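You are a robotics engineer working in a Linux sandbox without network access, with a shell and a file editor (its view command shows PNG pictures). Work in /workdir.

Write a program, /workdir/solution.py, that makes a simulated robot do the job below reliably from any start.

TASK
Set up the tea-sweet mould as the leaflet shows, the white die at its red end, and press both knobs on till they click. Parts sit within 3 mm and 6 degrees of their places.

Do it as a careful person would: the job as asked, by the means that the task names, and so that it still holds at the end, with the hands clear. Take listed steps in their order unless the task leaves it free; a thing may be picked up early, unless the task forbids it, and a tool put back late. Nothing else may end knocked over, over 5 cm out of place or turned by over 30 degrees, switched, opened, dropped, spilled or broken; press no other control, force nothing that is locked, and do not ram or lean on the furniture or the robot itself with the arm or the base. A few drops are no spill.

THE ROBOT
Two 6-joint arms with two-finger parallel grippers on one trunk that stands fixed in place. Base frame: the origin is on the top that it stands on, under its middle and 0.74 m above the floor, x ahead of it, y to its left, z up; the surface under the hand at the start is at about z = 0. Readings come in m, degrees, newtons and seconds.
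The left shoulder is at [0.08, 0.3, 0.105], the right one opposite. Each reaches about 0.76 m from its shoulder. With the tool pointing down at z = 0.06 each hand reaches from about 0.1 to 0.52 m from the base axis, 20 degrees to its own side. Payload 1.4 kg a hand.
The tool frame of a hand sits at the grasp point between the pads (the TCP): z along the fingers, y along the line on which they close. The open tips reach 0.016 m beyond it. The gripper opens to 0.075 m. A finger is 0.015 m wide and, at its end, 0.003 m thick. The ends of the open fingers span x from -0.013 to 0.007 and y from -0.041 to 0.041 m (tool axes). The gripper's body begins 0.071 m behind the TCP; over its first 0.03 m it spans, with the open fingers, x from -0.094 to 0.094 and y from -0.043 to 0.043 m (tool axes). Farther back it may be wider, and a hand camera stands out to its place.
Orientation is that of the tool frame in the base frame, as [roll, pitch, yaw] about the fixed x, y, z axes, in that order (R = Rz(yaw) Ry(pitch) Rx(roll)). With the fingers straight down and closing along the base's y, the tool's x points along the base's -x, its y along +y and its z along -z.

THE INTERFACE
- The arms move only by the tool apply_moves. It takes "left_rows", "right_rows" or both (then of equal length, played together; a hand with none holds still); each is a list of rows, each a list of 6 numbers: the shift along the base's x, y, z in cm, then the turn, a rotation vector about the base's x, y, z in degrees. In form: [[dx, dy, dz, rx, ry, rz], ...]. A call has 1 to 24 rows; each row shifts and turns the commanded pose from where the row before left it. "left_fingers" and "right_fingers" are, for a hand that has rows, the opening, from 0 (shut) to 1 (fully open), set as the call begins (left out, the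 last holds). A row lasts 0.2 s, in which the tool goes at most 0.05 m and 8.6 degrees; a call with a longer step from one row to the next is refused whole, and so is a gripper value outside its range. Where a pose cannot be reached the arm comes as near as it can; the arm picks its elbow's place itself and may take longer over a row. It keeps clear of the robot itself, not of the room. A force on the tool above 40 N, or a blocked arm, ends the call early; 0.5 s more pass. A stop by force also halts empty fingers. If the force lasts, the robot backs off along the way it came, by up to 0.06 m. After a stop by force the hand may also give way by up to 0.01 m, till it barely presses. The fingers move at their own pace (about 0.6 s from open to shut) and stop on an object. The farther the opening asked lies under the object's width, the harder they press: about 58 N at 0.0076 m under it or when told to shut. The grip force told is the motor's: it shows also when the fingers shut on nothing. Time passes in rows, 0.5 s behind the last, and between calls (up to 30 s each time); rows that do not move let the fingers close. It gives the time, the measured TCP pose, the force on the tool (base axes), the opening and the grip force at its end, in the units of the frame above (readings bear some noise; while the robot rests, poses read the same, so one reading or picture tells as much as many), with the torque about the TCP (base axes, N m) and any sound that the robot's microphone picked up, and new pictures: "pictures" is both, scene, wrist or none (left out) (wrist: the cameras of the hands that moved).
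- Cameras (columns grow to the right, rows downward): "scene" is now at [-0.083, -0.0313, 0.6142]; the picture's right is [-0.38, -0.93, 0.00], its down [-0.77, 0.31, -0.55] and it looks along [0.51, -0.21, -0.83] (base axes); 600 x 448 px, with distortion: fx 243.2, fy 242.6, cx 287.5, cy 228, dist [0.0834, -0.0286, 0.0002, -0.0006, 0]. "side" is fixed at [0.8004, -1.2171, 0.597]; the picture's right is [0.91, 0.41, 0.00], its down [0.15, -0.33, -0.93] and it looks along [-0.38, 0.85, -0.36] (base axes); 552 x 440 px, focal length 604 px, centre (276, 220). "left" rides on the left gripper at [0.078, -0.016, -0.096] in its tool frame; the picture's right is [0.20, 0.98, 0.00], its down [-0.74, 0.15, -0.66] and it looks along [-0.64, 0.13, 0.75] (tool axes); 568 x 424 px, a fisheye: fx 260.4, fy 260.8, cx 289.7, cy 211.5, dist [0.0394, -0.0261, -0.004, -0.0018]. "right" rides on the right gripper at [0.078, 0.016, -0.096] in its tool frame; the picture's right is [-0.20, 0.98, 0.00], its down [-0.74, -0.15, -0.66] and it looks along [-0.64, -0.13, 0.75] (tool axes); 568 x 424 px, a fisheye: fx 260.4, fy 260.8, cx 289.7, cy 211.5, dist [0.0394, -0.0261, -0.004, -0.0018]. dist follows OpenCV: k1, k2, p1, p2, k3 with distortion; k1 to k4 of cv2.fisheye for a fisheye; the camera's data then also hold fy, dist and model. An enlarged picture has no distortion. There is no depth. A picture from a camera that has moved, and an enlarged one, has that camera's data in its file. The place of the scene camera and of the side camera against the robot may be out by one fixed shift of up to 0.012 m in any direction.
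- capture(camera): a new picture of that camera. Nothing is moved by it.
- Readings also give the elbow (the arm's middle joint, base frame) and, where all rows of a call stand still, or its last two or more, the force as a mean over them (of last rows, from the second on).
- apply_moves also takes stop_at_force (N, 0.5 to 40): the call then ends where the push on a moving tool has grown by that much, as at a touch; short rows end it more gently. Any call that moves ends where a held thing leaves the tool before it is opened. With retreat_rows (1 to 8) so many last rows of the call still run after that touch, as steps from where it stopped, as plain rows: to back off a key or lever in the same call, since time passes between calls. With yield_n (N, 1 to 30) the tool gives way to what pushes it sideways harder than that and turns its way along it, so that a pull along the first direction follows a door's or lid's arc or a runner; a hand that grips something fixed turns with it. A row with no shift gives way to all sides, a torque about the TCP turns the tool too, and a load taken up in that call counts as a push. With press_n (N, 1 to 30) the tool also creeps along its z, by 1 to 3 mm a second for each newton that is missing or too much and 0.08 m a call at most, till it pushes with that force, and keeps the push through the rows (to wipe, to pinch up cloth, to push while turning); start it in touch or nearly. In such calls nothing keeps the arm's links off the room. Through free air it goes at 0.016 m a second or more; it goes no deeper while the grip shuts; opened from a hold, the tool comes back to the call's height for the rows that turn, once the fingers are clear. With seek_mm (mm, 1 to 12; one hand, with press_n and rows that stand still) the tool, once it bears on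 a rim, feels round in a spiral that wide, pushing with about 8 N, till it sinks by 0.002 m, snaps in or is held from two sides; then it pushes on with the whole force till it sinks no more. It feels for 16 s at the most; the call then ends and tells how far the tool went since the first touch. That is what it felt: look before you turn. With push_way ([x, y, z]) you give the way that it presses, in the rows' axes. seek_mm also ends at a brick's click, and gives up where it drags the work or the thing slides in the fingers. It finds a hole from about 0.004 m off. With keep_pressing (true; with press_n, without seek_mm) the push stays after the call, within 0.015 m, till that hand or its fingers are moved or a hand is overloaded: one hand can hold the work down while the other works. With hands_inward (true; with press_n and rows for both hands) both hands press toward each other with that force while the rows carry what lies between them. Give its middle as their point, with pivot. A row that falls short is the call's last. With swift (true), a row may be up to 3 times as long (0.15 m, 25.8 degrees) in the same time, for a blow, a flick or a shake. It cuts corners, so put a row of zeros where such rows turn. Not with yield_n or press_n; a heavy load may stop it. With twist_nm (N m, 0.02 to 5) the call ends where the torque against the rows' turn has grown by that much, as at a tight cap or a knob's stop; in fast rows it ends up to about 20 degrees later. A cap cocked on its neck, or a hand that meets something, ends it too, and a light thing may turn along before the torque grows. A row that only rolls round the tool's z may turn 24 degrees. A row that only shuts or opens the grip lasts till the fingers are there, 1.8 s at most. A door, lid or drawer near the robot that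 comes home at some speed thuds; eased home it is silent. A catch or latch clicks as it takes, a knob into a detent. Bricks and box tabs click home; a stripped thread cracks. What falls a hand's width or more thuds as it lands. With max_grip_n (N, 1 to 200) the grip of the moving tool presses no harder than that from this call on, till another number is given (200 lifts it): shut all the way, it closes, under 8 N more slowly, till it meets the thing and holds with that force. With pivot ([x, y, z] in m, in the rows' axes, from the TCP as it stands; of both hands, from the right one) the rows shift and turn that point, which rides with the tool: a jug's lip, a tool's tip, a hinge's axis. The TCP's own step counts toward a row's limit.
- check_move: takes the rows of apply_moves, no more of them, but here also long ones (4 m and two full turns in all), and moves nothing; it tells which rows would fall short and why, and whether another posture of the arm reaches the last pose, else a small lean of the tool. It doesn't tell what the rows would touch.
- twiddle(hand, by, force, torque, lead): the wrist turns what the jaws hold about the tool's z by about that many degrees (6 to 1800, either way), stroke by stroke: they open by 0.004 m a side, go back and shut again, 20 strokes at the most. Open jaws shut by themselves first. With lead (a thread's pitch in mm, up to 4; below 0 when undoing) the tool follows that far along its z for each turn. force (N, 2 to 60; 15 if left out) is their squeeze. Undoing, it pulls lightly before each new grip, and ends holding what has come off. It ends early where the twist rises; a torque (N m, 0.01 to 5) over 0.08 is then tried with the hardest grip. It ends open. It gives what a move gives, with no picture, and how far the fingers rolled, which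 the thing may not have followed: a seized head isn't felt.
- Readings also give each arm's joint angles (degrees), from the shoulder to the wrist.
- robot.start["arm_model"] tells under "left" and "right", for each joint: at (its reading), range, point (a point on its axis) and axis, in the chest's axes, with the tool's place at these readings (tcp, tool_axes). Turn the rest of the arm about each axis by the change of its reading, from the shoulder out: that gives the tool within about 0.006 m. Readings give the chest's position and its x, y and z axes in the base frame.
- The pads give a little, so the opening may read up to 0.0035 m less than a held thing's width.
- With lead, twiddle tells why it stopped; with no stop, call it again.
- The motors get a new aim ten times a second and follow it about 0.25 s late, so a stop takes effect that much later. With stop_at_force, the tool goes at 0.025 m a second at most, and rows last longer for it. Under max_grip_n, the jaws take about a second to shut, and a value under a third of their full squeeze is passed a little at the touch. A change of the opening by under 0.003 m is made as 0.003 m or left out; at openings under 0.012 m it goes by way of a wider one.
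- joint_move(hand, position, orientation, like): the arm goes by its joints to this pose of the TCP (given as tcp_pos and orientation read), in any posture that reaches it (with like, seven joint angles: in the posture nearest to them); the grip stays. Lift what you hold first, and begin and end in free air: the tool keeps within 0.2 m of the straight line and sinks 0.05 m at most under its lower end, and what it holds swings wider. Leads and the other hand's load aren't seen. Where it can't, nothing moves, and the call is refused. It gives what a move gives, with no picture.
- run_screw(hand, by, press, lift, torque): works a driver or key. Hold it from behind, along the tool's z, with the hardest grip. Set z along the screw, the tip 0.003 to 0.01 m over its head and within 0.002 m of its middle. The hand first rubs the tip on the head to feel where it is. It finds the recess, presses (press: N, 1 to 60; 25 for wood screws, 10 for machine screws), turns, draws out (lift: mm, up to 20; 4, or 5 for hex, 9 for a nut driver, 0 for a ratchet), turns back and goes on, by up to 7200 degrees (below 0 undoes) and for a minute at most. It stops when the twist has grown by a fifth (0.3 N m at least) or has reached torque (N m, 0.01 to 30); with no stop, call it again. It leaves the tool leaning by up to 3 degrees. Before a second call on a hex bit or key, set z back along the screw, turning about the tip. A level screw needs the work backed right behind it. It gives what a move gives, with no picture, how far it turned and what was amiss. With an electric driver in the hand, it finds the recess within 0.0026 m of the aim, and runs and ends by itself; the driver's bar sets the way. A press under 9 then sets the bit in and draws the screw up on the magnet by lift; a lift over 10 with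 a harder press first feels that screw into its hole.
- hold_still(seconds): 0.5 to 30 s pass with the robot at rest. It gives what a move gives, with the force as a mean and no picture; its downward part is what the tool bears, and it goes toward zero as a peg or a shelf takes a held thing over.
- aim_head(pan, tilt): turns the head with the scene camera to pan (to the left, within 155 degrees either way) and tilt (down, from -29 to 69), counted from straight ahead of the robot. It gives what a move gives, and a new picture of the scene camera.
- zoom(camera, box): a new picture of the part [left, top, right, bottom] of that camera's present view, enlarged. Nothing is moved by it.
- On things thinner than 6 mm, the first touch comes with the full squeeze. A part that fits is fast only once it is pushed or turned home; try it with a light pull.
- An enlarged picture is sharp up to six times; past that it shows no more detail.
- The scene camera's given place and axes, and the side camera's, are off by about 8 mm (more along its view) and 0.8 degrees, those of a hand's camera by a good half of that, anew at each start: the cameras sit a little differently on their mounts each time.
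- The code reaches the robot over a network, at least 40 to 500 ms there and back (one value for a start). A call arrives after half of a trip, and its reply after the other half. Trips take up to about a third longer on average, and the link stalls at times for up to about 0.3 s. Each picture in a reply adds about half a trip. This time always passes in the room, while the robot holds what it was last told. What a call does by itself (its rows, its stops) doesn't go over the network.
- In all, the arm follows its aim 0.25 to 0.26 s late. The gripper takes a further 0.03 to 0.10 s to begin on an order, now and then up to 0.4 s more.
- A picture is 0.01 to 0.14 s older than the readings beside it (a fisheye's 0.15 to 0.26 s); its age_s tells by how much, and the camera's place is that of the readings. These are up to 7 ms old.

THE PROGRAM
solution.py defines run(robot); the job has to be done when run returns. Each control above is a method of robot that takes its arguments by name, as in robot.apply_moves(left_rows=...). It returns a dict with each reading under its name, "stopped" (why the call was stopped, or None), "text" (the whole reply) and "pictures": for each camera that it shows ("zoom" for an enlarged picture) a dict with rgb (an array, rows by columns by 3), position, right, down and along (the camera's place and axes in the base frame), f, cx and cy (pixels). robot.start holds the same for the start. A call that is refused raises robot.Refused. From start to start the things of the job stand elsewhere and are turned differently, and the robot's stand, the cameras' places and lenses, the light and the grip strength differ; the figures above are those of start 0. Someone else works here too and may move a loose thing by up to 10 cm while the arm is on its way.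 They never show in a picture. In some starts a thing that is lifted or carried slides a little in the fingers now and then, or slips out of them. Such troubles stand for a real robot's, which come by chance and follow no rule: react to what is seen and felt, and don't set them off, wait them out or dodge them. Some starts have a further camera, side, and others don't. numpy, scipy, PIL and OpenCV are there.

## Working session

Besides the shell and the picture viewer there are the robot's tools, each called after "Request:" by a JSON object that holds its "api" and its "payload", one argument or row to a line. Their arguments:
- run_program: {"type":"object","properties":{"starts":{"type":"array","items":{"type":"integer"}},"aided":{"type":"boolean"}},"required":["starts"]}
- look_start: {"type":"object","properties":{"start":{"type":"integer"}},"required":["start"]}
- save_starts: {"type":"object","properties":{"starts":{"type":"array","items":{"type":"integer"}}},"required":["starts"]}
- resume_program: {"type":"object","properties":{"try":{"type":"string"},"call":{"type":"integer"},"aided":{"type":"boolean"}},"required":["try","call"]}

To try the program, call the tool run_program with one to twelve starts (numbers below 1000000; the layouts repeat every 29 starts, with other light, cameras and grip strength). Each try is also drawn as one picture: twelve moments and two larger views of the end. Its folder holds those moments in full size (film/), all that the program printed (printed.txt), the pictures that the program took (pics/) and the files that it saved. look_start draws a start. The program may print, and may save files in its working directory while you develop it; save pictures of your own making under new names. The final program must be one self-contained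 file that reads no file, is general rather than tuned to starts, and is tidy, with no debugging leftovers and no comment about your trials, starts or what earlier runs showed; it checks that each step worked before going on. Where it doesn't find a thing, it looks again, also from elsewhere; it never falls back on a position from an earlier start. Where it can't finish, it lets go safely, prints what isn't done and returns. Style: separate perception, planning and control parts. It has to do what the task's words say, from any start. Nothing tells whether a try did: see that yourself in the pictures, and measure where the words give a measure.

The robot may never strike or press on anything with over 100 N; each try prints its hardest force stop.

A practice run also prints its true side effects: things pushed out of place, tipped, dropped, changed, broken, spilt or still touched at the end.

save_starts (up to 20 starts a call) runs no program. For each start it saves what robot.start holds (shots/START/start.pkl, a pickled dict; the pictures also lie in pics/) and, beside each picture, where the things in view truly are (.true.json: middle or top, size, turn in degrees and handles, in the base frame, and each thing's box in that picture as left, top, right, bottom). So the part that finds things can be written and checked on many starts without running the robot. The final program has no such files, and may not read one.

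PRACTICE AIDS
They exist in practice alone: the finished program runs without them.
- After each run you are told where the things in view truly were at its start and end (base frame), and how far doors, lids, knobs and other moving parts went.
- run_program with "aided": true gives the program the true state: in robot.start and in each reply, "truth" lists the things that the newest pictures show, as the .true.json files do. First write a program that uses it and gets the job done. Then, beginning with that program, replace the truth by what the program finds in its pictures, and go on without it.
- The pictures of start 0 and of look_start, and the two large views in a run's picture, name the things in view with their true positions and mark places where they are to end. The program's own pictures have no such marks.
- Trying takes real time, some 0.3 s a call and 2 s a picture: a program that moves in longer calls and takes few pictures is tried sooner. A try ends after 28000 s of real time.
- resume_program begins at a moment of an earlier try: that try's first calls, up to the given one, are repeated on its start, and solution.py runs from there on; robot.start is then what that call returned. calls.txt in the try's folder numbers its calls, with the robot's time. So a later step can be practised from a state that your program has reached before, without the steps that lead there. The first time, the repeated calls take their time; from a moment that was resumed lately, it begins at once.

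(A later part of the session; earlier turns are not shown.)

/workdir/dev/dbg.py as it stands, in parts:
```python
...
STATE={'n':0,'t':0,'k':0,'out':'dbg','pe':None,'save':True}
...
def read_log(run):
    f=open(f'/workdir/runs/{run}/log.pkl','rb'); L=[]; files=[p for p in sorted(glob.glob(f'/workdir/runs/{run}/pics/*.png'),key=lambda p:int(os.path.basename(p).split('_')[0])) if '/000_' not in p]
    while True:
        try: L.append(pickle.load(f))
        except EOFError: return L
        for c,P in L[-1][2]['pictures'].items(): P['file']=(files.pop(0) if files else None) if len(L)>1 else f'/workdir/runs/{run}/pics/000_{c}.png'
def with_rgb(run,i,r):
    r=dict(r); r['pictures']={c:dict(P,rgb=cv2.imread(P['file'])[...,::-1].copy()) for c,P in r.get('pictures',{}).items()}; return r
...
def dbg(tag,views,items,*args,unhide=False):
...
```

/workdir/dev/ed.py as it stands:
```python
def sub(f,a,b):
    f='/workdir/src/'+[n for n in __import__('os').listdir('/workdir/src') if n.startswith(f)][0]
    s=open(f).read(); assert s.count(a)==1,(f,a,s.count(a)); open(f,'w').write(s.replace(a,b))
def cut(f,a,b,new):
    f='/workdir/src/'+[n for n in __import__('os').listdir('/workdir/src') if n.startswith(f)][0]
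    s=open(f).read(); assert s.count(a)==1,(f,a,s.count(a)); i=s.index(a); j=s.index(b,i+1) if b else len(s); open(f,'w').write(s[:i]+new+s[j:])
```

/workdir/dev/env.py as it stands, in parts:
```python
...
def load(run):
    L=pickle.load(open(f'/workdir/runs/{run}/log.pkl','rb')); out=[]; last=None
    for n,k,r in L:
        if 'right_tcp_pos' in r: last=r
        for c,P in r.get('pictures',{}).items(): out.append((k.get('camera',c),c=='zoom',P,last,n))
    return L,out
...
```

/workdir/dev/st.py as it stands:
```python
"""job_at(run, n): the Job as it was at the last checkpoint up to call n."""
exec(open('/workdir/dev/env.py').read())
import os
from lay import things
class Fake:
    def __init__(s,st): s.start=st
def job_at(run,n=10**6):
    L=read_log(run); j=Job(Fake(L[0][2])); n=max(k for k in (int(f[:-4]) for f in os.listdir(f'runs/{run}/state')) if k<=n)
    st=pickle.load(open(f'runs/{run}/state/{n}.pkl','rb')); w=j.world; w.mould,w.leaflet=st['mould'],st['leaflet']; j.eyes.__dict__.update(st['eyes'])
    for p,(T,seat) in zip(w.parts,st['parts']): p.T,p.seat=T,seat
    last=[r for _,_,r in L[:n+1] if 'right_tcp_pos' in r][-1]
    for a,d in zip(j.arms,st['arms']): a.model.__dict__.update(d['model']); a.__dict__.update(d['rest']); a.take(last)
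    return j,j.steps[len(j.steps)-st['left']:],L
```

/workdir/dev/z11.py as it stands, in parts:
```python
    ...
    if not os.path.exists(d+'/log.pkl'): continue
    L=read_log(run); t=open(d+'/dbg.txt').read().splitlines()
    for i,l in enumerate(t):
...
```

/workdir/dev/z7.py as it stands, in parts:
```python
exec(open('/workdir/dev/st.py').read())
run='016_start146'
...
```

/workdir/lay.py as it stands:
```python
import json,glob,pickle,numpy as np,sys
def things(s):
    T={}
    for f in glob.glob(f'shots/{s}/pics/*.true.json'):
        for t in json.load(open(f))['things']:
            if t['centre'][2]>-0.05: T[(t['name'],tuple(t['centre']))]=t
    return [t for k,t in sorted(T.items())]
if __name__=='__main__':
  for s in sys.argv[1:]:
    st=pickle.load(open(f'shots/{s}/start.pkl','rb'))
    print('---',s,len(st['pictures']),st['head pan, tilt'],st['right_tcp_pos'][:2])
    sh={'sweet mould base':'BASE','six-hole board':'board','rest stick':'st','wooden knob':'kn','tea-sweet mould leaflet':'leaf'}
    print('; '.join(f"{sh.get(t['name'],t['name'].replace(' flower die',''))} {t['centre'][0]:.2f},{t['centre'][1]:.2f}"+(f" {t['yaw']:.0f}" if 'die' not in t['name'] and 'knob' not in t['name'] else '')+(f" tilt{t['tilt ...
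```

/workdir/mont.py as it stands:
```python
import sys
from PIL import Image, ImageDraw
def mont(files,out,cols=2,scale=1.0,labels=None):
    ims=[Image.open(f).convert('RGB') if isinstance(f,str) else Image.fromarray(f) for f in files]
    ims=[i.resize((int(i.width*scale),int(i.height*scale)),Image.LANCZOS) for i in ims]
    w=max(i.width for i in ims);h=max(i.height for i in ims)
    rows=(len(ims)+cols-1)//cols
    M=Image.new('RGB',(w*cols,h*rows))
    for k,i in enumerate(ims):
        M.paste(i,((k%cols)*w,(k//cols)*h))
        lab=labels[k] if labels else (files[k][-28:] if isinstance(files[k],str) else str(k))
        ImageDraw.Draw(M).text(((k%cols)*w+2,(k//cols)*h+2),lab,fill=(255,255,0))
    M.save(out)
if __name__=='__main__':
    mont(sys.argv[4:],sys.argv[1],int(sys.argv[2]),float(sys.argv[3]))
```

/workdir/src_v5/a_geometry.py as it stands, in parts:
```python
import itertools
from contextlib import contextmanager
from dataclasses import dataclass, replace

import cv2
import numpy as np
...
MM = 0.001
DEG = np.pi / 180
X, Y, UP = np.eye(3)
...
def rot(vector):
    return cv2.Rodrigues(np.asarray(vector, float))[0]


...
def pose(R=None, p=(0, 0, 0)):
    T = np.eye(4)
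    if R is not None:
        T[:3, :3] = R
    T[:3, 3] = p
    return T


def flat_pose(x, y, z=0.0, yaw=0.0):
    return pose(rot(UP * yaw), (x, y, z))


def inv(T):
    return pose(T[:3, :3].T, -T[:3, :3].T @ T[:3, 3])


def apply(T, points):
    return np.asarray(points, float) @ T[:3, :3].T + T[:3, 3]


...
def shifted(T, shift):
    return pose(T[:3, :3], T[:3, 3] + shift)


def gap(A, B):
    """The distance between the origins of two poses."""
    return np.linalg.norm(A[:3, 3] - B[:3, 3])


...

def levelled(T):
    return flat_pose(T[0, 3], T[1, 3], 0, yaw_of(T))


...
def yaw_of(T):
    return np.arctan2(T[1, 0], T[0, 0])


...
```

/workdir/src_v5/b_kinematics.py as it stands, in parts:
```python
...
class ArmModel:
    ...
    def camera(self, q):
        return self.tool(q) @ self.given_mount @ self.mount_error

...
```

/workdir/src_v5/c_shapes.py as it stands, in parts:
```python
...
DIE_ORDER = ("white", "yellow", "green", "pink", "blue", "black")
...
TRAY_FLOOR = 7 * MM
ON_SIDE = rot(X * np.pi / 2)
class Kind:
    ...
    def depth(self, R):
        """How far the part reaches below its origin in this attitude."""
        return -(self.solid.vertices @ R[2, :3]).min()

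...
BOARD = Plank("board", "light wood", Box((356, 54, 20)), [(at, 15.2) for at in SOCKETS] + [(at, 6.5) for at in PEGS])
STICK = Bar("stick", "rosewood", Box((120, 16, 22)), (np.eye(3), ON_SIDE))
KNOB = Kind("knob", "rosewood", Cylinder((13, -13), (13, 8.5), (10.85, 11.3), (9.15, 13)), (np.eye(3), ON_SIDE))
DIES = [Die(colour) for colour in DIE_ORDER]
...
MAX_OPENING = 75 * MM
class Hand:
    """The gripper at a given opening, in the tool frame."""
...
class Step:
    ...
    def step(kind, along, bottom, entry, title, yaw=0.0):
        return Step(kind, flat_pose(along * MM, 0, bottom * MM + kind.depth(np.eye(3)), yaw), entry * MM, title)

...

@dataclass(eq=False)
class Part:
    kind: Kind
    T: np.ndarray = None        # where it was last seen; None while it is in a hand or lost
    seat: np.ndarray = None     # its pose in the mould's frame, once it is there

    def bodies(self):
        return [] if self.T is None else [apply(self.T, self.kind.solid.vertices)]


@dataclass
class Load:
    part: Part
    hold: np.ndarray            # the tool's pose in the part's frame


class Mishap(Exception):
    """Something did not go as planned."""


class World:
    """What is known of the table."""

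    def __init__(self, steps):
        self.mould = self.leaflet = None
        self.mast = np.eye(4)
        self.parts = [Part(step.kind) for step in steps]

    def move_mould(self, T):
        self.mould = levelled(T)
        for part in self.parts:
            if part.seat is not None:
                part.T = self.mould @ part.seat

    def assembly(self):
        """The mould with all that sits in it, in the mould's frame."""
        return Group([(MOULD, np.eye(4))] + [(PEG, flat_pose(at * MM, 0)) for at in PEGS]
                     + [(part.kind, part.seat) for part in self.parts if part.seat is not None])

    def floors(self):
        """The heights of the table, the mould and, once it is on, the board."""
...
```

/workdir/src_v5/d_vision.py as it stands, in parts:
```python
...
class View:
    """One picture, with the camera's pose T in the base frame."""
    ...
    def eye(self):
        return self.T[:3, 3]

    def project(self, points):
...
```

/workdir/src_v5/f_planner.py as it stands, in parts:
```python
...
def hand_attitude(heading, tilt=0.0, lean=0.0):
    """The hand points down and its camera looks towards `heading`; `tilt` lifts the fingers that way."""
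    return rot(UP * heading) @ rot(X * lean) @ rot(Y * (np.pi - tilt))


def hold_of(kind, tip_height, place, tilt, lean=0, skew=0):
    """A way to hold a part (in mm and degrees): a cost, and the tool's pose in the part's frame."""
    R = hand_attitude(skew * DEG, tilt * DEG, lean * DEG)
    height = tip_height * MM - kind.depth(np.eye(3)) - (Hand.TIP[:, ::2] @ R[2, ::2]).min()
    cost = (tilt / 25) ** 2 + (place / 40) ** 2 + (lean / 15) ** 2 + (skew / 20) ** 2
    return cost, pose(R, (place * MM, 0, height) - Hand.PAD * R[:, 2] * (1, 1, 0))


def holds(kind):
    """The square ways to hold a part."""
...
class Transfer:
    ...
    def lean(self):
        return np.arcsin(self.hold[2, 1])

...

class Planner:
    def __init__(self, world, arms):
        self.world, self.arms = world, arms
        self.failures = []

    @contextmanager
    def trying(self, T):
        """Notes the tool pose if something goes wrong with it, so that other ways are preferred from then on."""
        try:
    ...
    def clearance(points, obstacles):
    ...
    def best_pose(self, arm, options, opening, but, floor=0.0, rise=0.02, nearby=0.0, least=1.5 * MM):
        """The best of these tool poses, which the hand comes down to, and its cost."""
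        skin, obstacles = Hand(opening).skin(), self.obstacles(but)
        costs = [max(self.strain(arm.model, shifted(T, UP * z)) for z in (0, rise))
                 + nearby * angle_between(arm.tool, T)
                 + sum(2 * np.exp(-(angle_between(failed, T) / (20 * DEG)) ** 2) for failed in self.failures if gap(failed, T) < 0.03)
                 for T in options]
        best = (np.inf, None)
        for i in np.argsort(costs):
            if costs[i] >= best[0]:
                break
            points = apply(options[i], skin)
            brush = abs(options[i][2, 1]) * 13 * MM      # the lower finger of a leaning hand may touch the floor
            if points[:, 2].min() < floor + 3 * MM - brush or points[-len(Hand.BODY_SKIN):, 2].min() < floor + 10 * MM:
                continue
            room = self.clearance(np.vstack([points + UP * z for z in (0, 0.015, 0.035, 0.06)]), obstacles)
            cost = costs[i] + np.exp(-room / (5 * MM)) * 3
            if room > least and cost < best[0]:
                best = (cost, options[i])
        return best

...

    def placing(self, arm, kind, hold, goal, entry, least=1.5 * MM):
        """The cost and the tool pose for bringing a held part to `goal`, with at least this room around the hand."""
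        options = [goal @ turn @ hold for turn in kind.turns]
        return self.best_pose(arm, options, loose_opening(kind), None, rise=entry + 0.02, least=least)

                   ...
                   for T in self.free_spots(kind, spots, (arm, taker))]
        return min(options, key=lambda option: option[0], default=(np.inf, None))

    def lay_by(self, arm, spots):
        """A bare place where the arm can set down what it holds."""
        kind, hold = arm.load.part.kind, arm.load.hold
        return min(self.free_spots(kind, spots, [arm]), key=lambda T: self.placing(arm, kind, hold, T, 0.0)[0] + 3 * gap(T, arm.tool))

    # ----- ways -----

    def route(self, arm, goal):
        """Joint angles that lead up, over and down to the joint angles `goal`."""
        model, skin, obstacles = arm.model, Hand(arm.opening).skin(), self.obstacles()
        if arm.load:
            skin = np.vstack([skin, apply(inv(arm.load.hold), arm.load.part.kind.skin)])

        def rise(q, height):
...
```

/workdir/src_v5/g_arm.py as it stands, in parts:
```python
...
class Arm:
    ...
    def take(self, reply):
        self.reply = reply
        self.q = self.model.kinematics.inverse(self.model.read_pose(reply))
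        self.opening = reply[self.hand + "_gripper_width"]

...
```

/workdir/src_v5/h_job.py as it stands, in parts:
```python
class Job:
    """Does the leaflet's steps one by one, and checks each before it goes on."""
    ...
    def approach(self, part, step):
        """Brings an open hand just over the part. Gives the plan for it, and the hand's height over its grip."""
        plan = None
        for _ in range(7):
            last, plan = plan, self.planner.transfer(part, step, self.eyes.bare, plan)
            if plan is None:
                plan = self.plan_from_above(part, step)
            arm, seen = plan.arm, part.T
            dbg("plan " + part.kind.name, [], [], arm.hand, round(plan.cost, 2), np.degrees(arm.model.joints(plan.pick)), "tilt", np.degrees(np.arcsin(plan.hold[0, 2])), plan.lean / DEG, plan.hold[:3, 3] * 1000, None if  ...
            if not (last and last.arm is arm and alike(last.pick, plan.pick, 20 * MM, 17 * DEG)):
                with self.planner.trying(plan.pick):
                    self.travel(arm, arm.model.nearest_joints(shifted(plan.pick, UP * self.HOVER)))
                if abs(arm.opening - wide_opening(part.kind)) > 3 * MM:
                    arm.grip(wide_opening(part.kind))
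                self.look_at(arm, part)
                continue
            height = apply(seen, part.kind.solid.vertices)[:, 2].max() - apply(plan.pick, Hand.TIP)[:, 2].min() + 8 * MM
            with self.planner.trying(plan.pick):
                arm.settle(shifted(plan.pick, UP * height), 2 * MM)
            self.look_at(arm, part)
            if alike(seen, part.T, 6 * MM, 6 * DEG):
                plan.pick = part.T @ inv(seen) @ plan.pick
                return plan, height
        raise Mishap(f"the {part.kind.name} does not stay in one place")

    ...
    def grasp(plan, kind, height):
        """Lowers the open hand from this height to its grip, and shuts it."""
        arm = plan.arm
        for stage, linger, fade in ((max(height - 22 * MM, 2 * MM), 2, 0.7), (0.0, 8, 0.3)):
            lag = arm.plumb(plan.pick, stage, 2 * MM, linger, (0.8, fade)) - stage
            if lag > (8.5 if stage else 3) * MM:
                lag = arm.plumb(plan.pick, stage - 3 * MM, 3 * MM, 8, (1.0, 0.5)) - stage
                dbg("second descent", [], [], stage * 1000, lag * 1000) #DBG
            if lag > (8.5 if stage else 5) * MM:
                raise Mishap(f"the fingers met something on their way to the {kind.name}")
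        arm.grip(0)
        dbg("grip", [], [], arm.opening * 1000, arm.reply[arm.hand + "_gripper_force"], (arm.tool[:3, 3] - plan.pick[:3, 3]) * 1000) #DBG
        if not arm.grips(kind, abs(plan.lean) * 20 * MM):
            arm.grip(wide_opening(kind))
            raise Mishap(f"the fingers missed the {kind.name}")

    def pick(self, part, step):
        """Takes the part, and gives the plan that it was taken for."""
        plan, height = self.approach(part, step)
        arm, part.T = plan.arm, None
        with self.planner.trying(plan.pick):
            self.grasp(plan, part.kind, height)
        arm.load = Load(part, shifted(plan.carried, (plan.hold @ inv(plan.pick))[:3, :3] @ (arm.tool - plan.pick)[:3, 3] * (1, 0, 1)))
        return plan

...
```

```bash
cd /workdir/dev && python - <<'E'
from ed import *
cut('f_','def hold_of(kind','class Planner:','''@dataclass(eq=False)
class Grip:
    """A way to hold a part. The holds are the tool's poses in the part's frame."""
    cost: float
    hold: np.ndarray
    carried: np.ndarray         # the hold to reckon with, once the part is lifted
    askew: float = 0.0          # how much wider than the part the fingers may stay
    rights: bool = False        # whether it serves to stand a toppled part up


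def upright_grip(kind, tip_height, place, tilt, lean=0, skew=0):
    """A grip given in mm and degrees. The fingers turn the part square, and roll it by anything up to their own lean."""
    R, pivot = hand_attitude(skew * DEG, tilt * DEG, lean * DEG), pose(p=X * place * MM)
    height = tip_height * MM - kind.depth(np.eye(3)) - (Hand.TIP[:, ::2] @ R[2, ::2]).min()
    hold = pivot @ pose(R, UP * height - Hand.PAD * R[:, 2] * (1, 1, 0))
    carried = pivot @ pose(rot(-X * lean * DEG / 2) @ rot(-UP * skew * DEG)) @ inv(pivot) @ hold
    cost = (tilt / 25) ** 2 + (place / 40) ** 2 + (lean / 15) ** 2 + (skew / 20) ** 2
    return Grip(cost, hold, carried, abs(lean) * 0.35 * MM)


@cache
def square_grips(kind):
    if kind is STICK:
        tip_height, places, tilts = 9.5, (19, 27, -32, -45), (0, 10, 20, 30, 38, 45, -15, -30)
    elif kind is BOARD:
        tip_height, places, tilts = 5, (0,), (0, 10, 20, -10)
    else:
        tip_height, places, tilts = 5.5 if kind is KNOB else 17, (0,), (0, 10, 20, 30, 38, 45, -12, -25, -35, -45)
    return [upright_grip(kind, tip_height, place, tilt) for place, tilt in itertools.product(places, tilts)]


@cache
def far_grips(kind):
    """The crooked ways to take a stick by its end when it is otherwise out of reach."""
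    ways = itertools.product((-48, -38, 48), (-30, -15, 0, 15, 30, 38, 44), (-33, -24, -13, 0, 13, 24, 33), (-28, -14, 0, 14, 28))
    return [upright_grip(kind, 9.5, *way) for way in ways if any(way[2:])] if kind is STICK else []


@cache
def lying_grips(kind):
    """The ways to take a toppled part.

    A low hand cannot make a whole quarter turn, so the part is set down on an edge and falls the rest of the way.
    """
    def grip(cost, rest, pad, tilt, fall=None):
        R = hand_attitude(0, tilt * DEG)
        hold = pose(rot(-rest * DEG)) @ pose(R, np.array(pad) * MM - Hand.PAD * R[:, 2])
        edge = pose(rot(np.zeros(3) if fall is None else fall * DEG))
        carried = shifted(edge @ hold, UP * (kind.depth(edge) - kind.depth(np.eye(3))))
        return Grip(cost, hold, carried, 7 * MM * (kind is STICK), fall is not None)

    if kind is STICK:
        return [grip((tilt / 25) ** 2 + (place / 40) ** 2, X * side * 90, (place, 0, 2 + tilt / 12), tilt, X * side * 25)
                for side, place, tilt in itertools.product((-1, 1), (0, -40, 40), (0, 15, 30, 42))]
    pad = (-0.35 * kind.solid.half[1] / MM, 0, 0)
    return ([grip((44 - tilt) / 7, -Y * 90, pad, tilt, Y * (tilt - 51)) for tilt in (44, 37)]
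            + [grip((tilt / 25 - 0.6) ** 2, Y * end * 90, (0, 0, 0), tilt) for end in (-1, 1) for tilt in (-30, -15, 0, 15, 30, 42)])


def tool_poses(kind, T, hold):
    """The tool's poses for this hold on a part at T. A round part is gripped across its level diameter."""
    poses = [T @ turn @ hold for turn in kind.turns]
    return [P for P in poses if P[2, 2] < 0 and not (kind.round and abs(P[2, 1]) > 0.13)]


def wide_opening(kind):
    return min(kind.width + 22 * MM, MAX_OPENING)


def loose_opening(kind):
    return kind.width + 7 * MM


@dataclass
class Transfer:
    cost: float
    arm: object
    grip: Grip
    pick: np.ndarray            # the tool's pose at the part
    spot: np.ndarray = None     # where the part is set down for another grip; None if it goes to its seat


''')
sub('a_','import itertools\nfrom contextlib import contextmanager\nfrom dataclasses import dataclass, replace\n','import itertools\nfrom contextlib import contextmanager\nfrom dataclasses import dataclass, replace\nfrom functools import cache\n')
sub('f_','''            brush = abs(options[i][2, 1]) * 13 * MM      # the lower finger of a leaning hand may touch the floor
            if points[:, 2].min() < floor + 3 * MM - brush or points[-len(Hand.BODY_SKIN):, 2].min() < floor + 10 * MM:
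''','''            heights, lean = points[:, 2] - floor, abs(options[i][2, 1])     # a leaning hand may brush the floor
            if heights.min() < (3 - 13 * lean) * MM or heights[-len(Hand.BODY_SKIN):].min() < 10 * MM * (lean < 0.7):
''')
cut('f_','    def placing(self','    # ----- ways -----','''    def placing(self, arm, kind, hold, goal, entry=0.0, least=1.5 * MM):
        """The cost and the tool pose for bringing a held part to `goal`, with at least this room around the hand."""
        return self.best_pose(arm, tool_poses(kind, goal, hold), loose_opening(kind), None, rise=entry + 0.02, least=least)

    def picking(self, part, grips, last):
        """The picks that these grips allow, the best first. Those like the `last` one are preferred."""
        floor, picks = min(part.T[2, 3] - part.kind.depth(part.T), 2 * TRAY_FLOOR), []
        for arm, grip in itertools.product(self.arms, grips):
            same = last is not None and arm is last.arm
            options = tool_poses(part.kind, part.T, grip.hold)
            cost, T = self.best_pose(arm, options, wide_opening(part.kind), part, floor, nearby=1.5 * same)
            if T is not None:
                picks.append(Transfer(grip.cost + cost - 0.6 * (same and grip is last.grip), arm, grip, T))
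        return sorted(picks, key=lambda pick: pick.cost)

    def swings_clear(self, part, pick):
        return self.clearance(apply(pick.pick @ inv(pick.grip.carried), part.kind.skin), self.obstacles(part)) > 2 * MM

    def transfer(self, part, step, spots, last=None):
        """The best way to bring a part to its seat: in one go, or by way of one of the bare `spots`."""
        if not upright(part.T):
            return self.righting(part, spots, last)
        kind, goal, start = part.kind, self.world.mould @ step.seat, part.T
        picks = self.picking(part, square_grips(kind), last)
        part.T = None
        plans = [replace(pick, cost=pick.cost + self.placing(pick.arm, kind, pick.grip.hold, goal, step.entry)[0]) for pick in picks]
        part.T = start
        if all(plan.cost > 5 for plan in plans):
            picks += [pick for pick in self.picking(part, far_grips(kind), last) if self.swings_clear(part, pick)]
            for first in sorted(picks, key=lambda pick: pick.cost)[:3]:
                plan = self.stopover(first, kind, spots, step)
                if plan and gap(plan.spot, start) > 0.05:
                    plans.append(replace(plan, cost=plan.cost + 2))
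                    break
        return cheapest(plans)

    def free_spots(self, kind, spots, arms, reach=0.33, turns=(0,), rest=np.eye(3)):
        """Poses of the part on bare table, about this far from these arms, and turned by these degrees from their way."""
        feet = np.array([arm.model.foot for arm in arms])
        awkward = ((np.linalg.norm(spots[:, None] - feet, axis=2) - reach) ** 2).sum(1)
        obstacles, found = self.obstacles(), []
        for spot in spots[np.argsort(awkward)][::7]:
            if len(found) >= 14 * len(turns):
                break
            if all(np.linalg.norm(spot[:2] - T[:2, 3]) > 0.035 for T in found):
                way = yaw_of(self.world.mould) if kind is BOARD else np.arctan2(*(spot - feet[-1])[1::-1])
                poses = [flat_pose(*spot[:2], kind.depth(rest), way + turn * DEG) @ pose(rest) for turn in turns]
                found += [T for T in poses if self.clearance(apply(T, kind.skin), obstacles) > (0.015 if kind is BOARD else 0.03)]
        return found

    def by_way_of(self, pick, kind, places, onward=lambda T: 0.0):
        """The pick with the best of these places to set the part down; `onward` is the cost of going on from one."""
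        costs = [self.placing(pick.arm, kind, pick.grip.carried, T)[0] for T in places]
        return cheapest(replace(pick, cost=pick.cost + cost + onward(T), spot=T) for cost, T in zip(costs, places) if cost < np.inf)

    def stopover(self, pick, kind, spots, step):
        """The pick with a bare place from where the part is best brought to its seat."""
        grips, goal = square_grips(kind), self.world.mould @ step.seat
        taker = min(self.arms, key=lambda arm: min(grip.cost + self.placing(arm, kind, grip.hold, goal, step.entry)[0] for grip in grips))
        return self.by_way_of(pick, kind, self.free_spots(kind, spots, (pick.arm, taker)),
                              lambda T: self.placing(taker, kind, grips[0].hold, T)[0])

    def righting(self, part, spots, last):
        """The best way to stand a toppled part up, or else to lay it where that can be done."""
        kind, grips = part.kind, lying_grips(part.kind)
        picks = self.picking(part, grips, last)

        def stand(pick):
            layout = (0.22, (0,)) if kind.round else (0.42, (90, 55, 125))
            return self.by_way_of(pick, kind, self.free_spots(kind, spots, [pick.arm], *layout))

        def lay(pick):
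            places = self.free_spots(kind, spots, [pick.arm], 0.33, (-90, -45, -135, 0, 180), ON_SIDE)
            return self.by_way_of(pick, kind, places, lambda T: min(self.placing(arm, kind, grips[0].hold, T)[0] for arm in self.arms))

        return (cheapest(map(stand, [pick for pick in picks if pick.grip.rights][:3]))
                or cheapest(map(lay, [pick for pick in picks if not pick.grip.rights][:3])))

    def lay_by(self, arm, spots):
        """A bare place where the arm can set down what it holds."""
        kind, hold = arm.load.part.kind, arm.load.hold
        places = [T for rest in kind.rests for T in self.free_spots(kind, spots, [arm], 0.3, (0, 90), rest)]
        return min(places, key=lambda T: self.placing(arm, kind, hold, T)[0] + 3 * gap(T, arm.tool) + 5 * (not upright(T)))

''')
sub('f_','class Planner:','''def cheapest(plans):
    return min((plan for plan in plans if plan and plan.cost < np.inf), key=lambda plan: plan.cost, default=None)


class Planner:''')
sub('a_','def levelled(T):','''def upright(T):
    return T[2, 2] > 0.5


def levelled(T):''')
sub('h_','''np.degrees(np.arcsin(plan.hold[0, 2])), plan.lean / DEG, plan.hold[:3, 3] * 1000,''','''np.degrees(np.arcsin(plan.grip.hold[0, 2])), np.degrees(np.arcsin(plan.grip.hold[2, 1].clip(-1, 1))), plan.grip.hold[:3, 3] * 1000, plan.grip.rights,''')
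sub('h_','abs(plan.lean) * 20 * MM','plan.grip.askew')
sub('h_','''        arm.load = Load(part, shifted(plan.carried, (plan.hold @ inv(plan.pick))[:3, :3] @ (arm.tool - plan.pick)[:3, 3] * (1, 0, 1)))
''','''        arm.load = Load(part, plan.grip.carried @ pose(p=(inv(plan.pick) @ arm.tool)[:3, 3] * (1, 0, 1)))
''')
E
grep -n "\[2, 2\]" ../src/*.py | grep -v DBG; python --version
```

```text
../src/a_geometry.py:80:    return T[2, 2] > 0.5
../src/a_geometry.py:105:    return np.degrees([np.arctan2(R[2, 1], R[2, 2]), np.arcsin(np.clip(-R[2, 0], -1, 1)), yaw_of(R)])
../src/d_vision.py:255:            spin = 1e-9 if kind.round and rest[2, 2] > 0.5 else 2 * np.pi if kind is LEAFLET else np.pi
../src/e_eyes.py:275:                    find.score -= (find.T[2, 2] < 0.5) * (0.07 if gap(T, view.T) < self.CLOSE else 0.15)
../src/e_eyes.py:324:            find = max([find] + others, key=lambda find: find.score + 0.08 * find.T[2, 2])
../src/e_eyes.py:338:        others = [rest for rest in part.kind.rests if abs(rest[2, 2] - part.T[2, 2]) > 0.5]
../src/e_eyes.py:343:        rest = min(kind.rests, key=lambda rest: abs(rest[2, 2] - T[2, 2]))
../src/e_eyes.py:344:        return flat_pose(*T[:3, 3], 0.0 if kind.round and rest[2, 2] > 0.5 else yaw_of(T)) @ pose(rest)
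../src/f_planner.py:92:    return [P for P in poses if P[2, 2] < 0 and not (kind.round and abs(P[2, 1]) > 0.13)]
Python 3.13.15
```

```bash
cd /workdir && cat > dev/z12.py <<'E'
"""Texture of end faces in the look zooms."""
exec(open('/workdir/dev/env.py').read())
import os
def relief(view,T,z,show=False):
    steps=np.arange(-12,12.1,0.4)*MM
    grid=np.stack(np.meshgrid(steps,steps,z),-1)[:,:,0]
    px=view.project(apply(T,grid)).astype(np.float32)
    patch=np.log(cv2.remap(cv2.GaussianBlur(view.image.mean(2),(0,0),1.0),px,None,cv2.INTER_LINEAR,borderMode=cv2.BORDER_REPLICATE)+10)
    inside=(np.linalg.norm(grid[...,:2],axis=2)<8*MM)
    slope=np.hypot(*np.gradient(patch))
    return np.percentile(slope[inside],(30,90)),patch
rows=[];ims=[]
for d in sorted(glob.glob('/workdir/runs/018_start*')):
    run=os.path.basename(d); L=read_log(run)
    j=None
    from dbg import STATE
    exec(open('/workdir/dev/st.py').read().split('class Fake')[0].split('\n',2)[2]) if 0 else None
    class Fake:
        def __init__(s,st): s.start=st
    job=Job(Fake(L[0][2])); st=pickle.load(open(sorted(glob.glob(d+'/state/*.pkl'))[0],'rb')) if glob.glob(d+'/state/*.pkl') else None
    if st is None: continue
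    for a,dd in zip(job.arms,st['arms']): a.model.__dict__.update(dd['model'])
    for l in open(d+'/dbg.txt'):
        if '] look ' in l and ('die' in l or 'knob' in l):
            n=int(l[1:].split()[0]); name=l.split('look ')[1].split(':')[0]; p=np.array(l.split(':')[1].split('[')[1].split(']')[0].split(),float)*MM; up=float(l.split()[-1])
            if up<.5 or L[n][0]!='zoom': continue
            kind=KNOB if name=='knob' else DIES[DIE_ORDER.index(name.split()[0])]
            arm=[a for a in job.arms if a.hand==L[n][1]['camera']][0]; arm.take([r for _,_,r in L[:n] if 'right_tcp_pos' in r][-1])
            v=View(with_rgb(run,n,L[n][2])['pictures']['zoom'],arm.model.camera(arm.q)); T=pose(p=p); z=kind.solid.half[1]
            e=apply(inv(T),v.eye)-UP*z; r,patch=relief(v,T,z); rows.append((name,e[2]/np.linalg.norm(e),*r,run,n)); ims.append((name,r[1],patch))
pickle.dump((rows,ims),open('/workdir/v/relief.pkl','wb'))
for name in ['knob']+[d.name for d in DIES]:
    R=np.array([r[1:4] for r in rows if r[0]==name]); print(name,len(R),'cos',np.percentile(R[:,0],(0,50,100)),'p30',np.percentile(R[:,1],(0,50,100))*100,'p90',np.percentile(R[:,2],(0,10,50,90,100))*100,'ratio',np.percentile(R[:,2]/R[:,1],(0,10,50,90,100)))
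E
python dev/z12.py
```

```text
knob 40 cos [0.62 0.8  1.  ] p30 [0.48 0.87 1.63] p90 [1.5  1.89 2.48 4.66 6.48] ratio [2.56 2.73 2.92 3.89 4.82]
white die 22 cos [0.63 0.76 0.86] p30 [0.92 1.45 1.88] p90 [6.76 7.2  8.1  8.71 9.3 ] ratio [4.33 4.7  5.78 7.02 7.8 ]
yellow die 25 cos [0.56 0.76 0.85] p30 [0.62 0.97 1.46] p90 [ 2.25  7.33  8.37 12.29 17.43] ratio [ 2.68  7.04  8.78 11.77 18.03]
green die 22 cos [0.38 0.68 0.83] p30 [0.87 1.31 1.69] p90 [ 7.58 10.35 12.46 24.51 29.61] ratio [ 6.78  7.01 10.42 17.91 26.37]
pink die 22 cos [0.61 0.74 0.85] p30 [2.93 3.8  4.5 ] p90 [15.25 17.48 18.97 21.07 21.45] ratio [4.4  4.66 5.03 5.47 6.1 ]
blue die 22 cos [0.48 0.64 0.77] p30 [0.36 0.95 2.47] p90 [ 9.08  9.86 15.09 46.83 55.09] ratio [  9.53  10.25  16.34  38.8  154.44]
black die 20 cos [0.46 0.62 0.78] p30 [3.13 4.41 8.94] p90 [30.37 33.87 44.1  49.93 83.15] ratio [ 5.68  6.81  9.4  10.93 11.79]
```

```bash
cd /workdir && python - <<'E'
import pickle,numpy as np,cv2
rows,ims=pickle.load(open('v/relief.pkl','rb')); out=[]
for name in ['knob','white die','yellow die','green die','pink die','blue die','black die']:
    P=sorted([(r,p) for n,r,p in ims if n==name],key=lambda x:x[0]); P=P[:4]+P[len(P)//2:len(P)//2+1]+P[-4:]
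    row=[]
    for r,p in P:
        im=cv2.resize(np.clip((p-np.median(p))*250+128,0,255).astype(np.uint8),None,fx=2,fy=2); cv2.putText(im,f'{r*100:.1f}',(2,14),0,.5,255,1); row.append(im)
    out.append(np.hstack(row))
cv2.imwrite('v/m.png',np.vstack(out))
E
```

```text
(no output)
```

View /workdir/v/m.png

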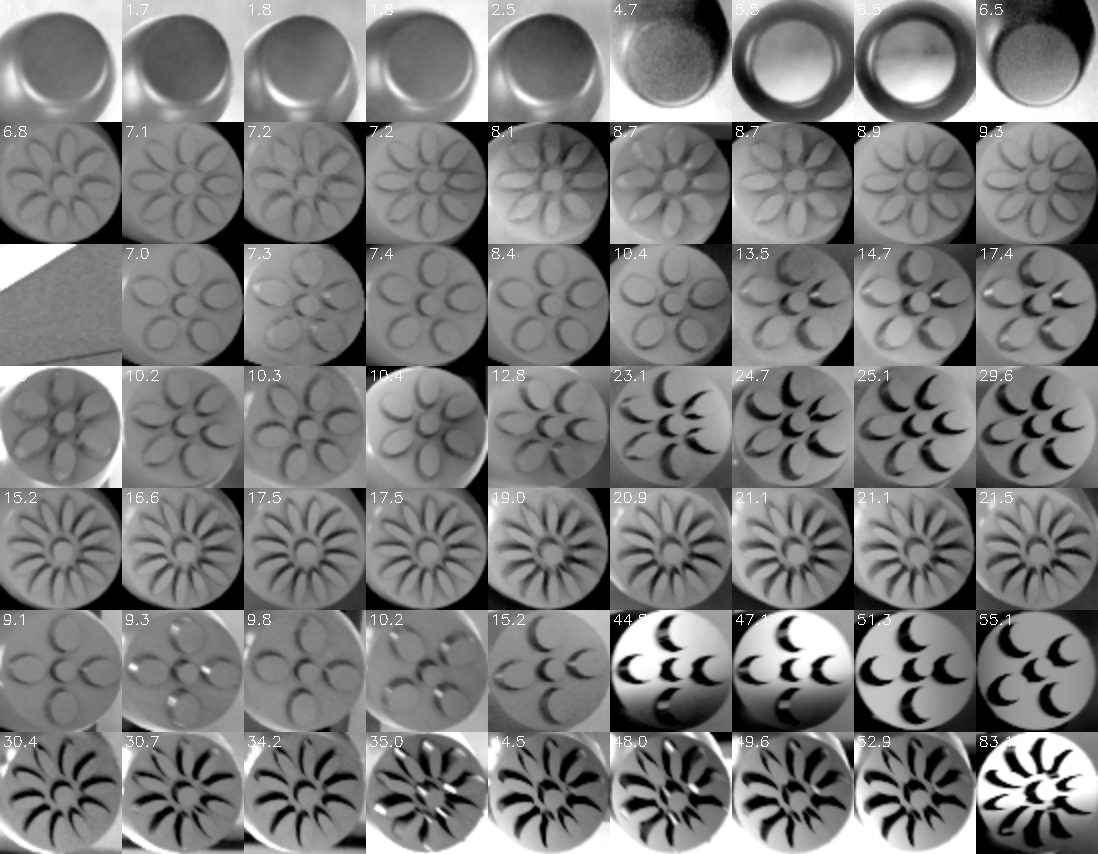

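```bash
cd /workdir && python - <<'E'
import pickle,numpy as np,cv2
rows,ims=pickle.load(open('v/relief.pkl','rb')); out=[]
s=np.arange(-12,12.1,.4); rr=np.hypot(*np.meshgrid(s,s))
for a,b,R in ((.8,2,7.5),(.8,2,7),(1,2.5,7)):
  for name in ['knob','white die','yellow die','green die','pink die','blue die','black die']:
    v=[np.percentile(abs(cv2.GaussianBlur(p,(0,0),a)-cv2.GaussianBlur(p,(0,0),b))[rr<R],85)*100 for n,r,p in ims if n==name]
    print(a,b,R,name,np.round(np.percentile(v,(0,10,50,90,100)),2))
E
```

```text
0.8 2 7.5 knob [0.68 0.81 1.01 1.56 3.32]
0.8 2 7.5 white die [3.12 3.45 3.89 4.36 4.37]
0.8 2 7.5 yellow die [0.92 3.31 3.85 5.43 7.88]
0.8 2 7.5 green die [ 3.76  4.83  6.09 11.36 14.11]
0.8 2 7.5 pink die [ 8.36  9.14 10.26 11.22 11.62]
0.8 2 7.5 blue die [ 3.89  4.2   6.83 21.14 23.77]
0.8 2 7.5 black die [14.65 16.17 21.84 24.96 40.07]
0.8 2 7 knob [0.54 0.6  0.79 1.2  2.03]
0.8 2 7 white die [3.19 3.58 3.97 4.46 4.56]
0.8 2 7 yellow die [0.9  3.4  4.02 5.55 8.15]
0.8 2 7 green die [ 3.86  5.02  6.3  11.56 14.49]
0.8 2 7 pink die [ 8.45  9.22 10.35 11.37 11.74]
0.8 2 7 blue die [ 4.06  4.47  7.14 22.31 24.62]
0.8 2 7 black die [14.75 16.83 22.   25.25 40.7 ]
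1 2.5 7 knob [0.65 0.77 0.95 1.39 3.24]
1 2.5 7 white die [3.57 3.87 4.45 5.05 5.16]
1 2.5 7 yellow die [0.83 3.64 4.3  6.5  9.09]
1 2.5 7 green die [ 4.46  5.49  6.79 12.96 16.  ]
1 2.5 7 pink die [ 8.69  9.6  10.83 11.83 12.5 ]
1 2.5 7 blue die [ 4.4   5.02  7.77 23.98 27.29]
1 2.5 7 black die [15.74 17.76 23.59 26.75 41.96]
```

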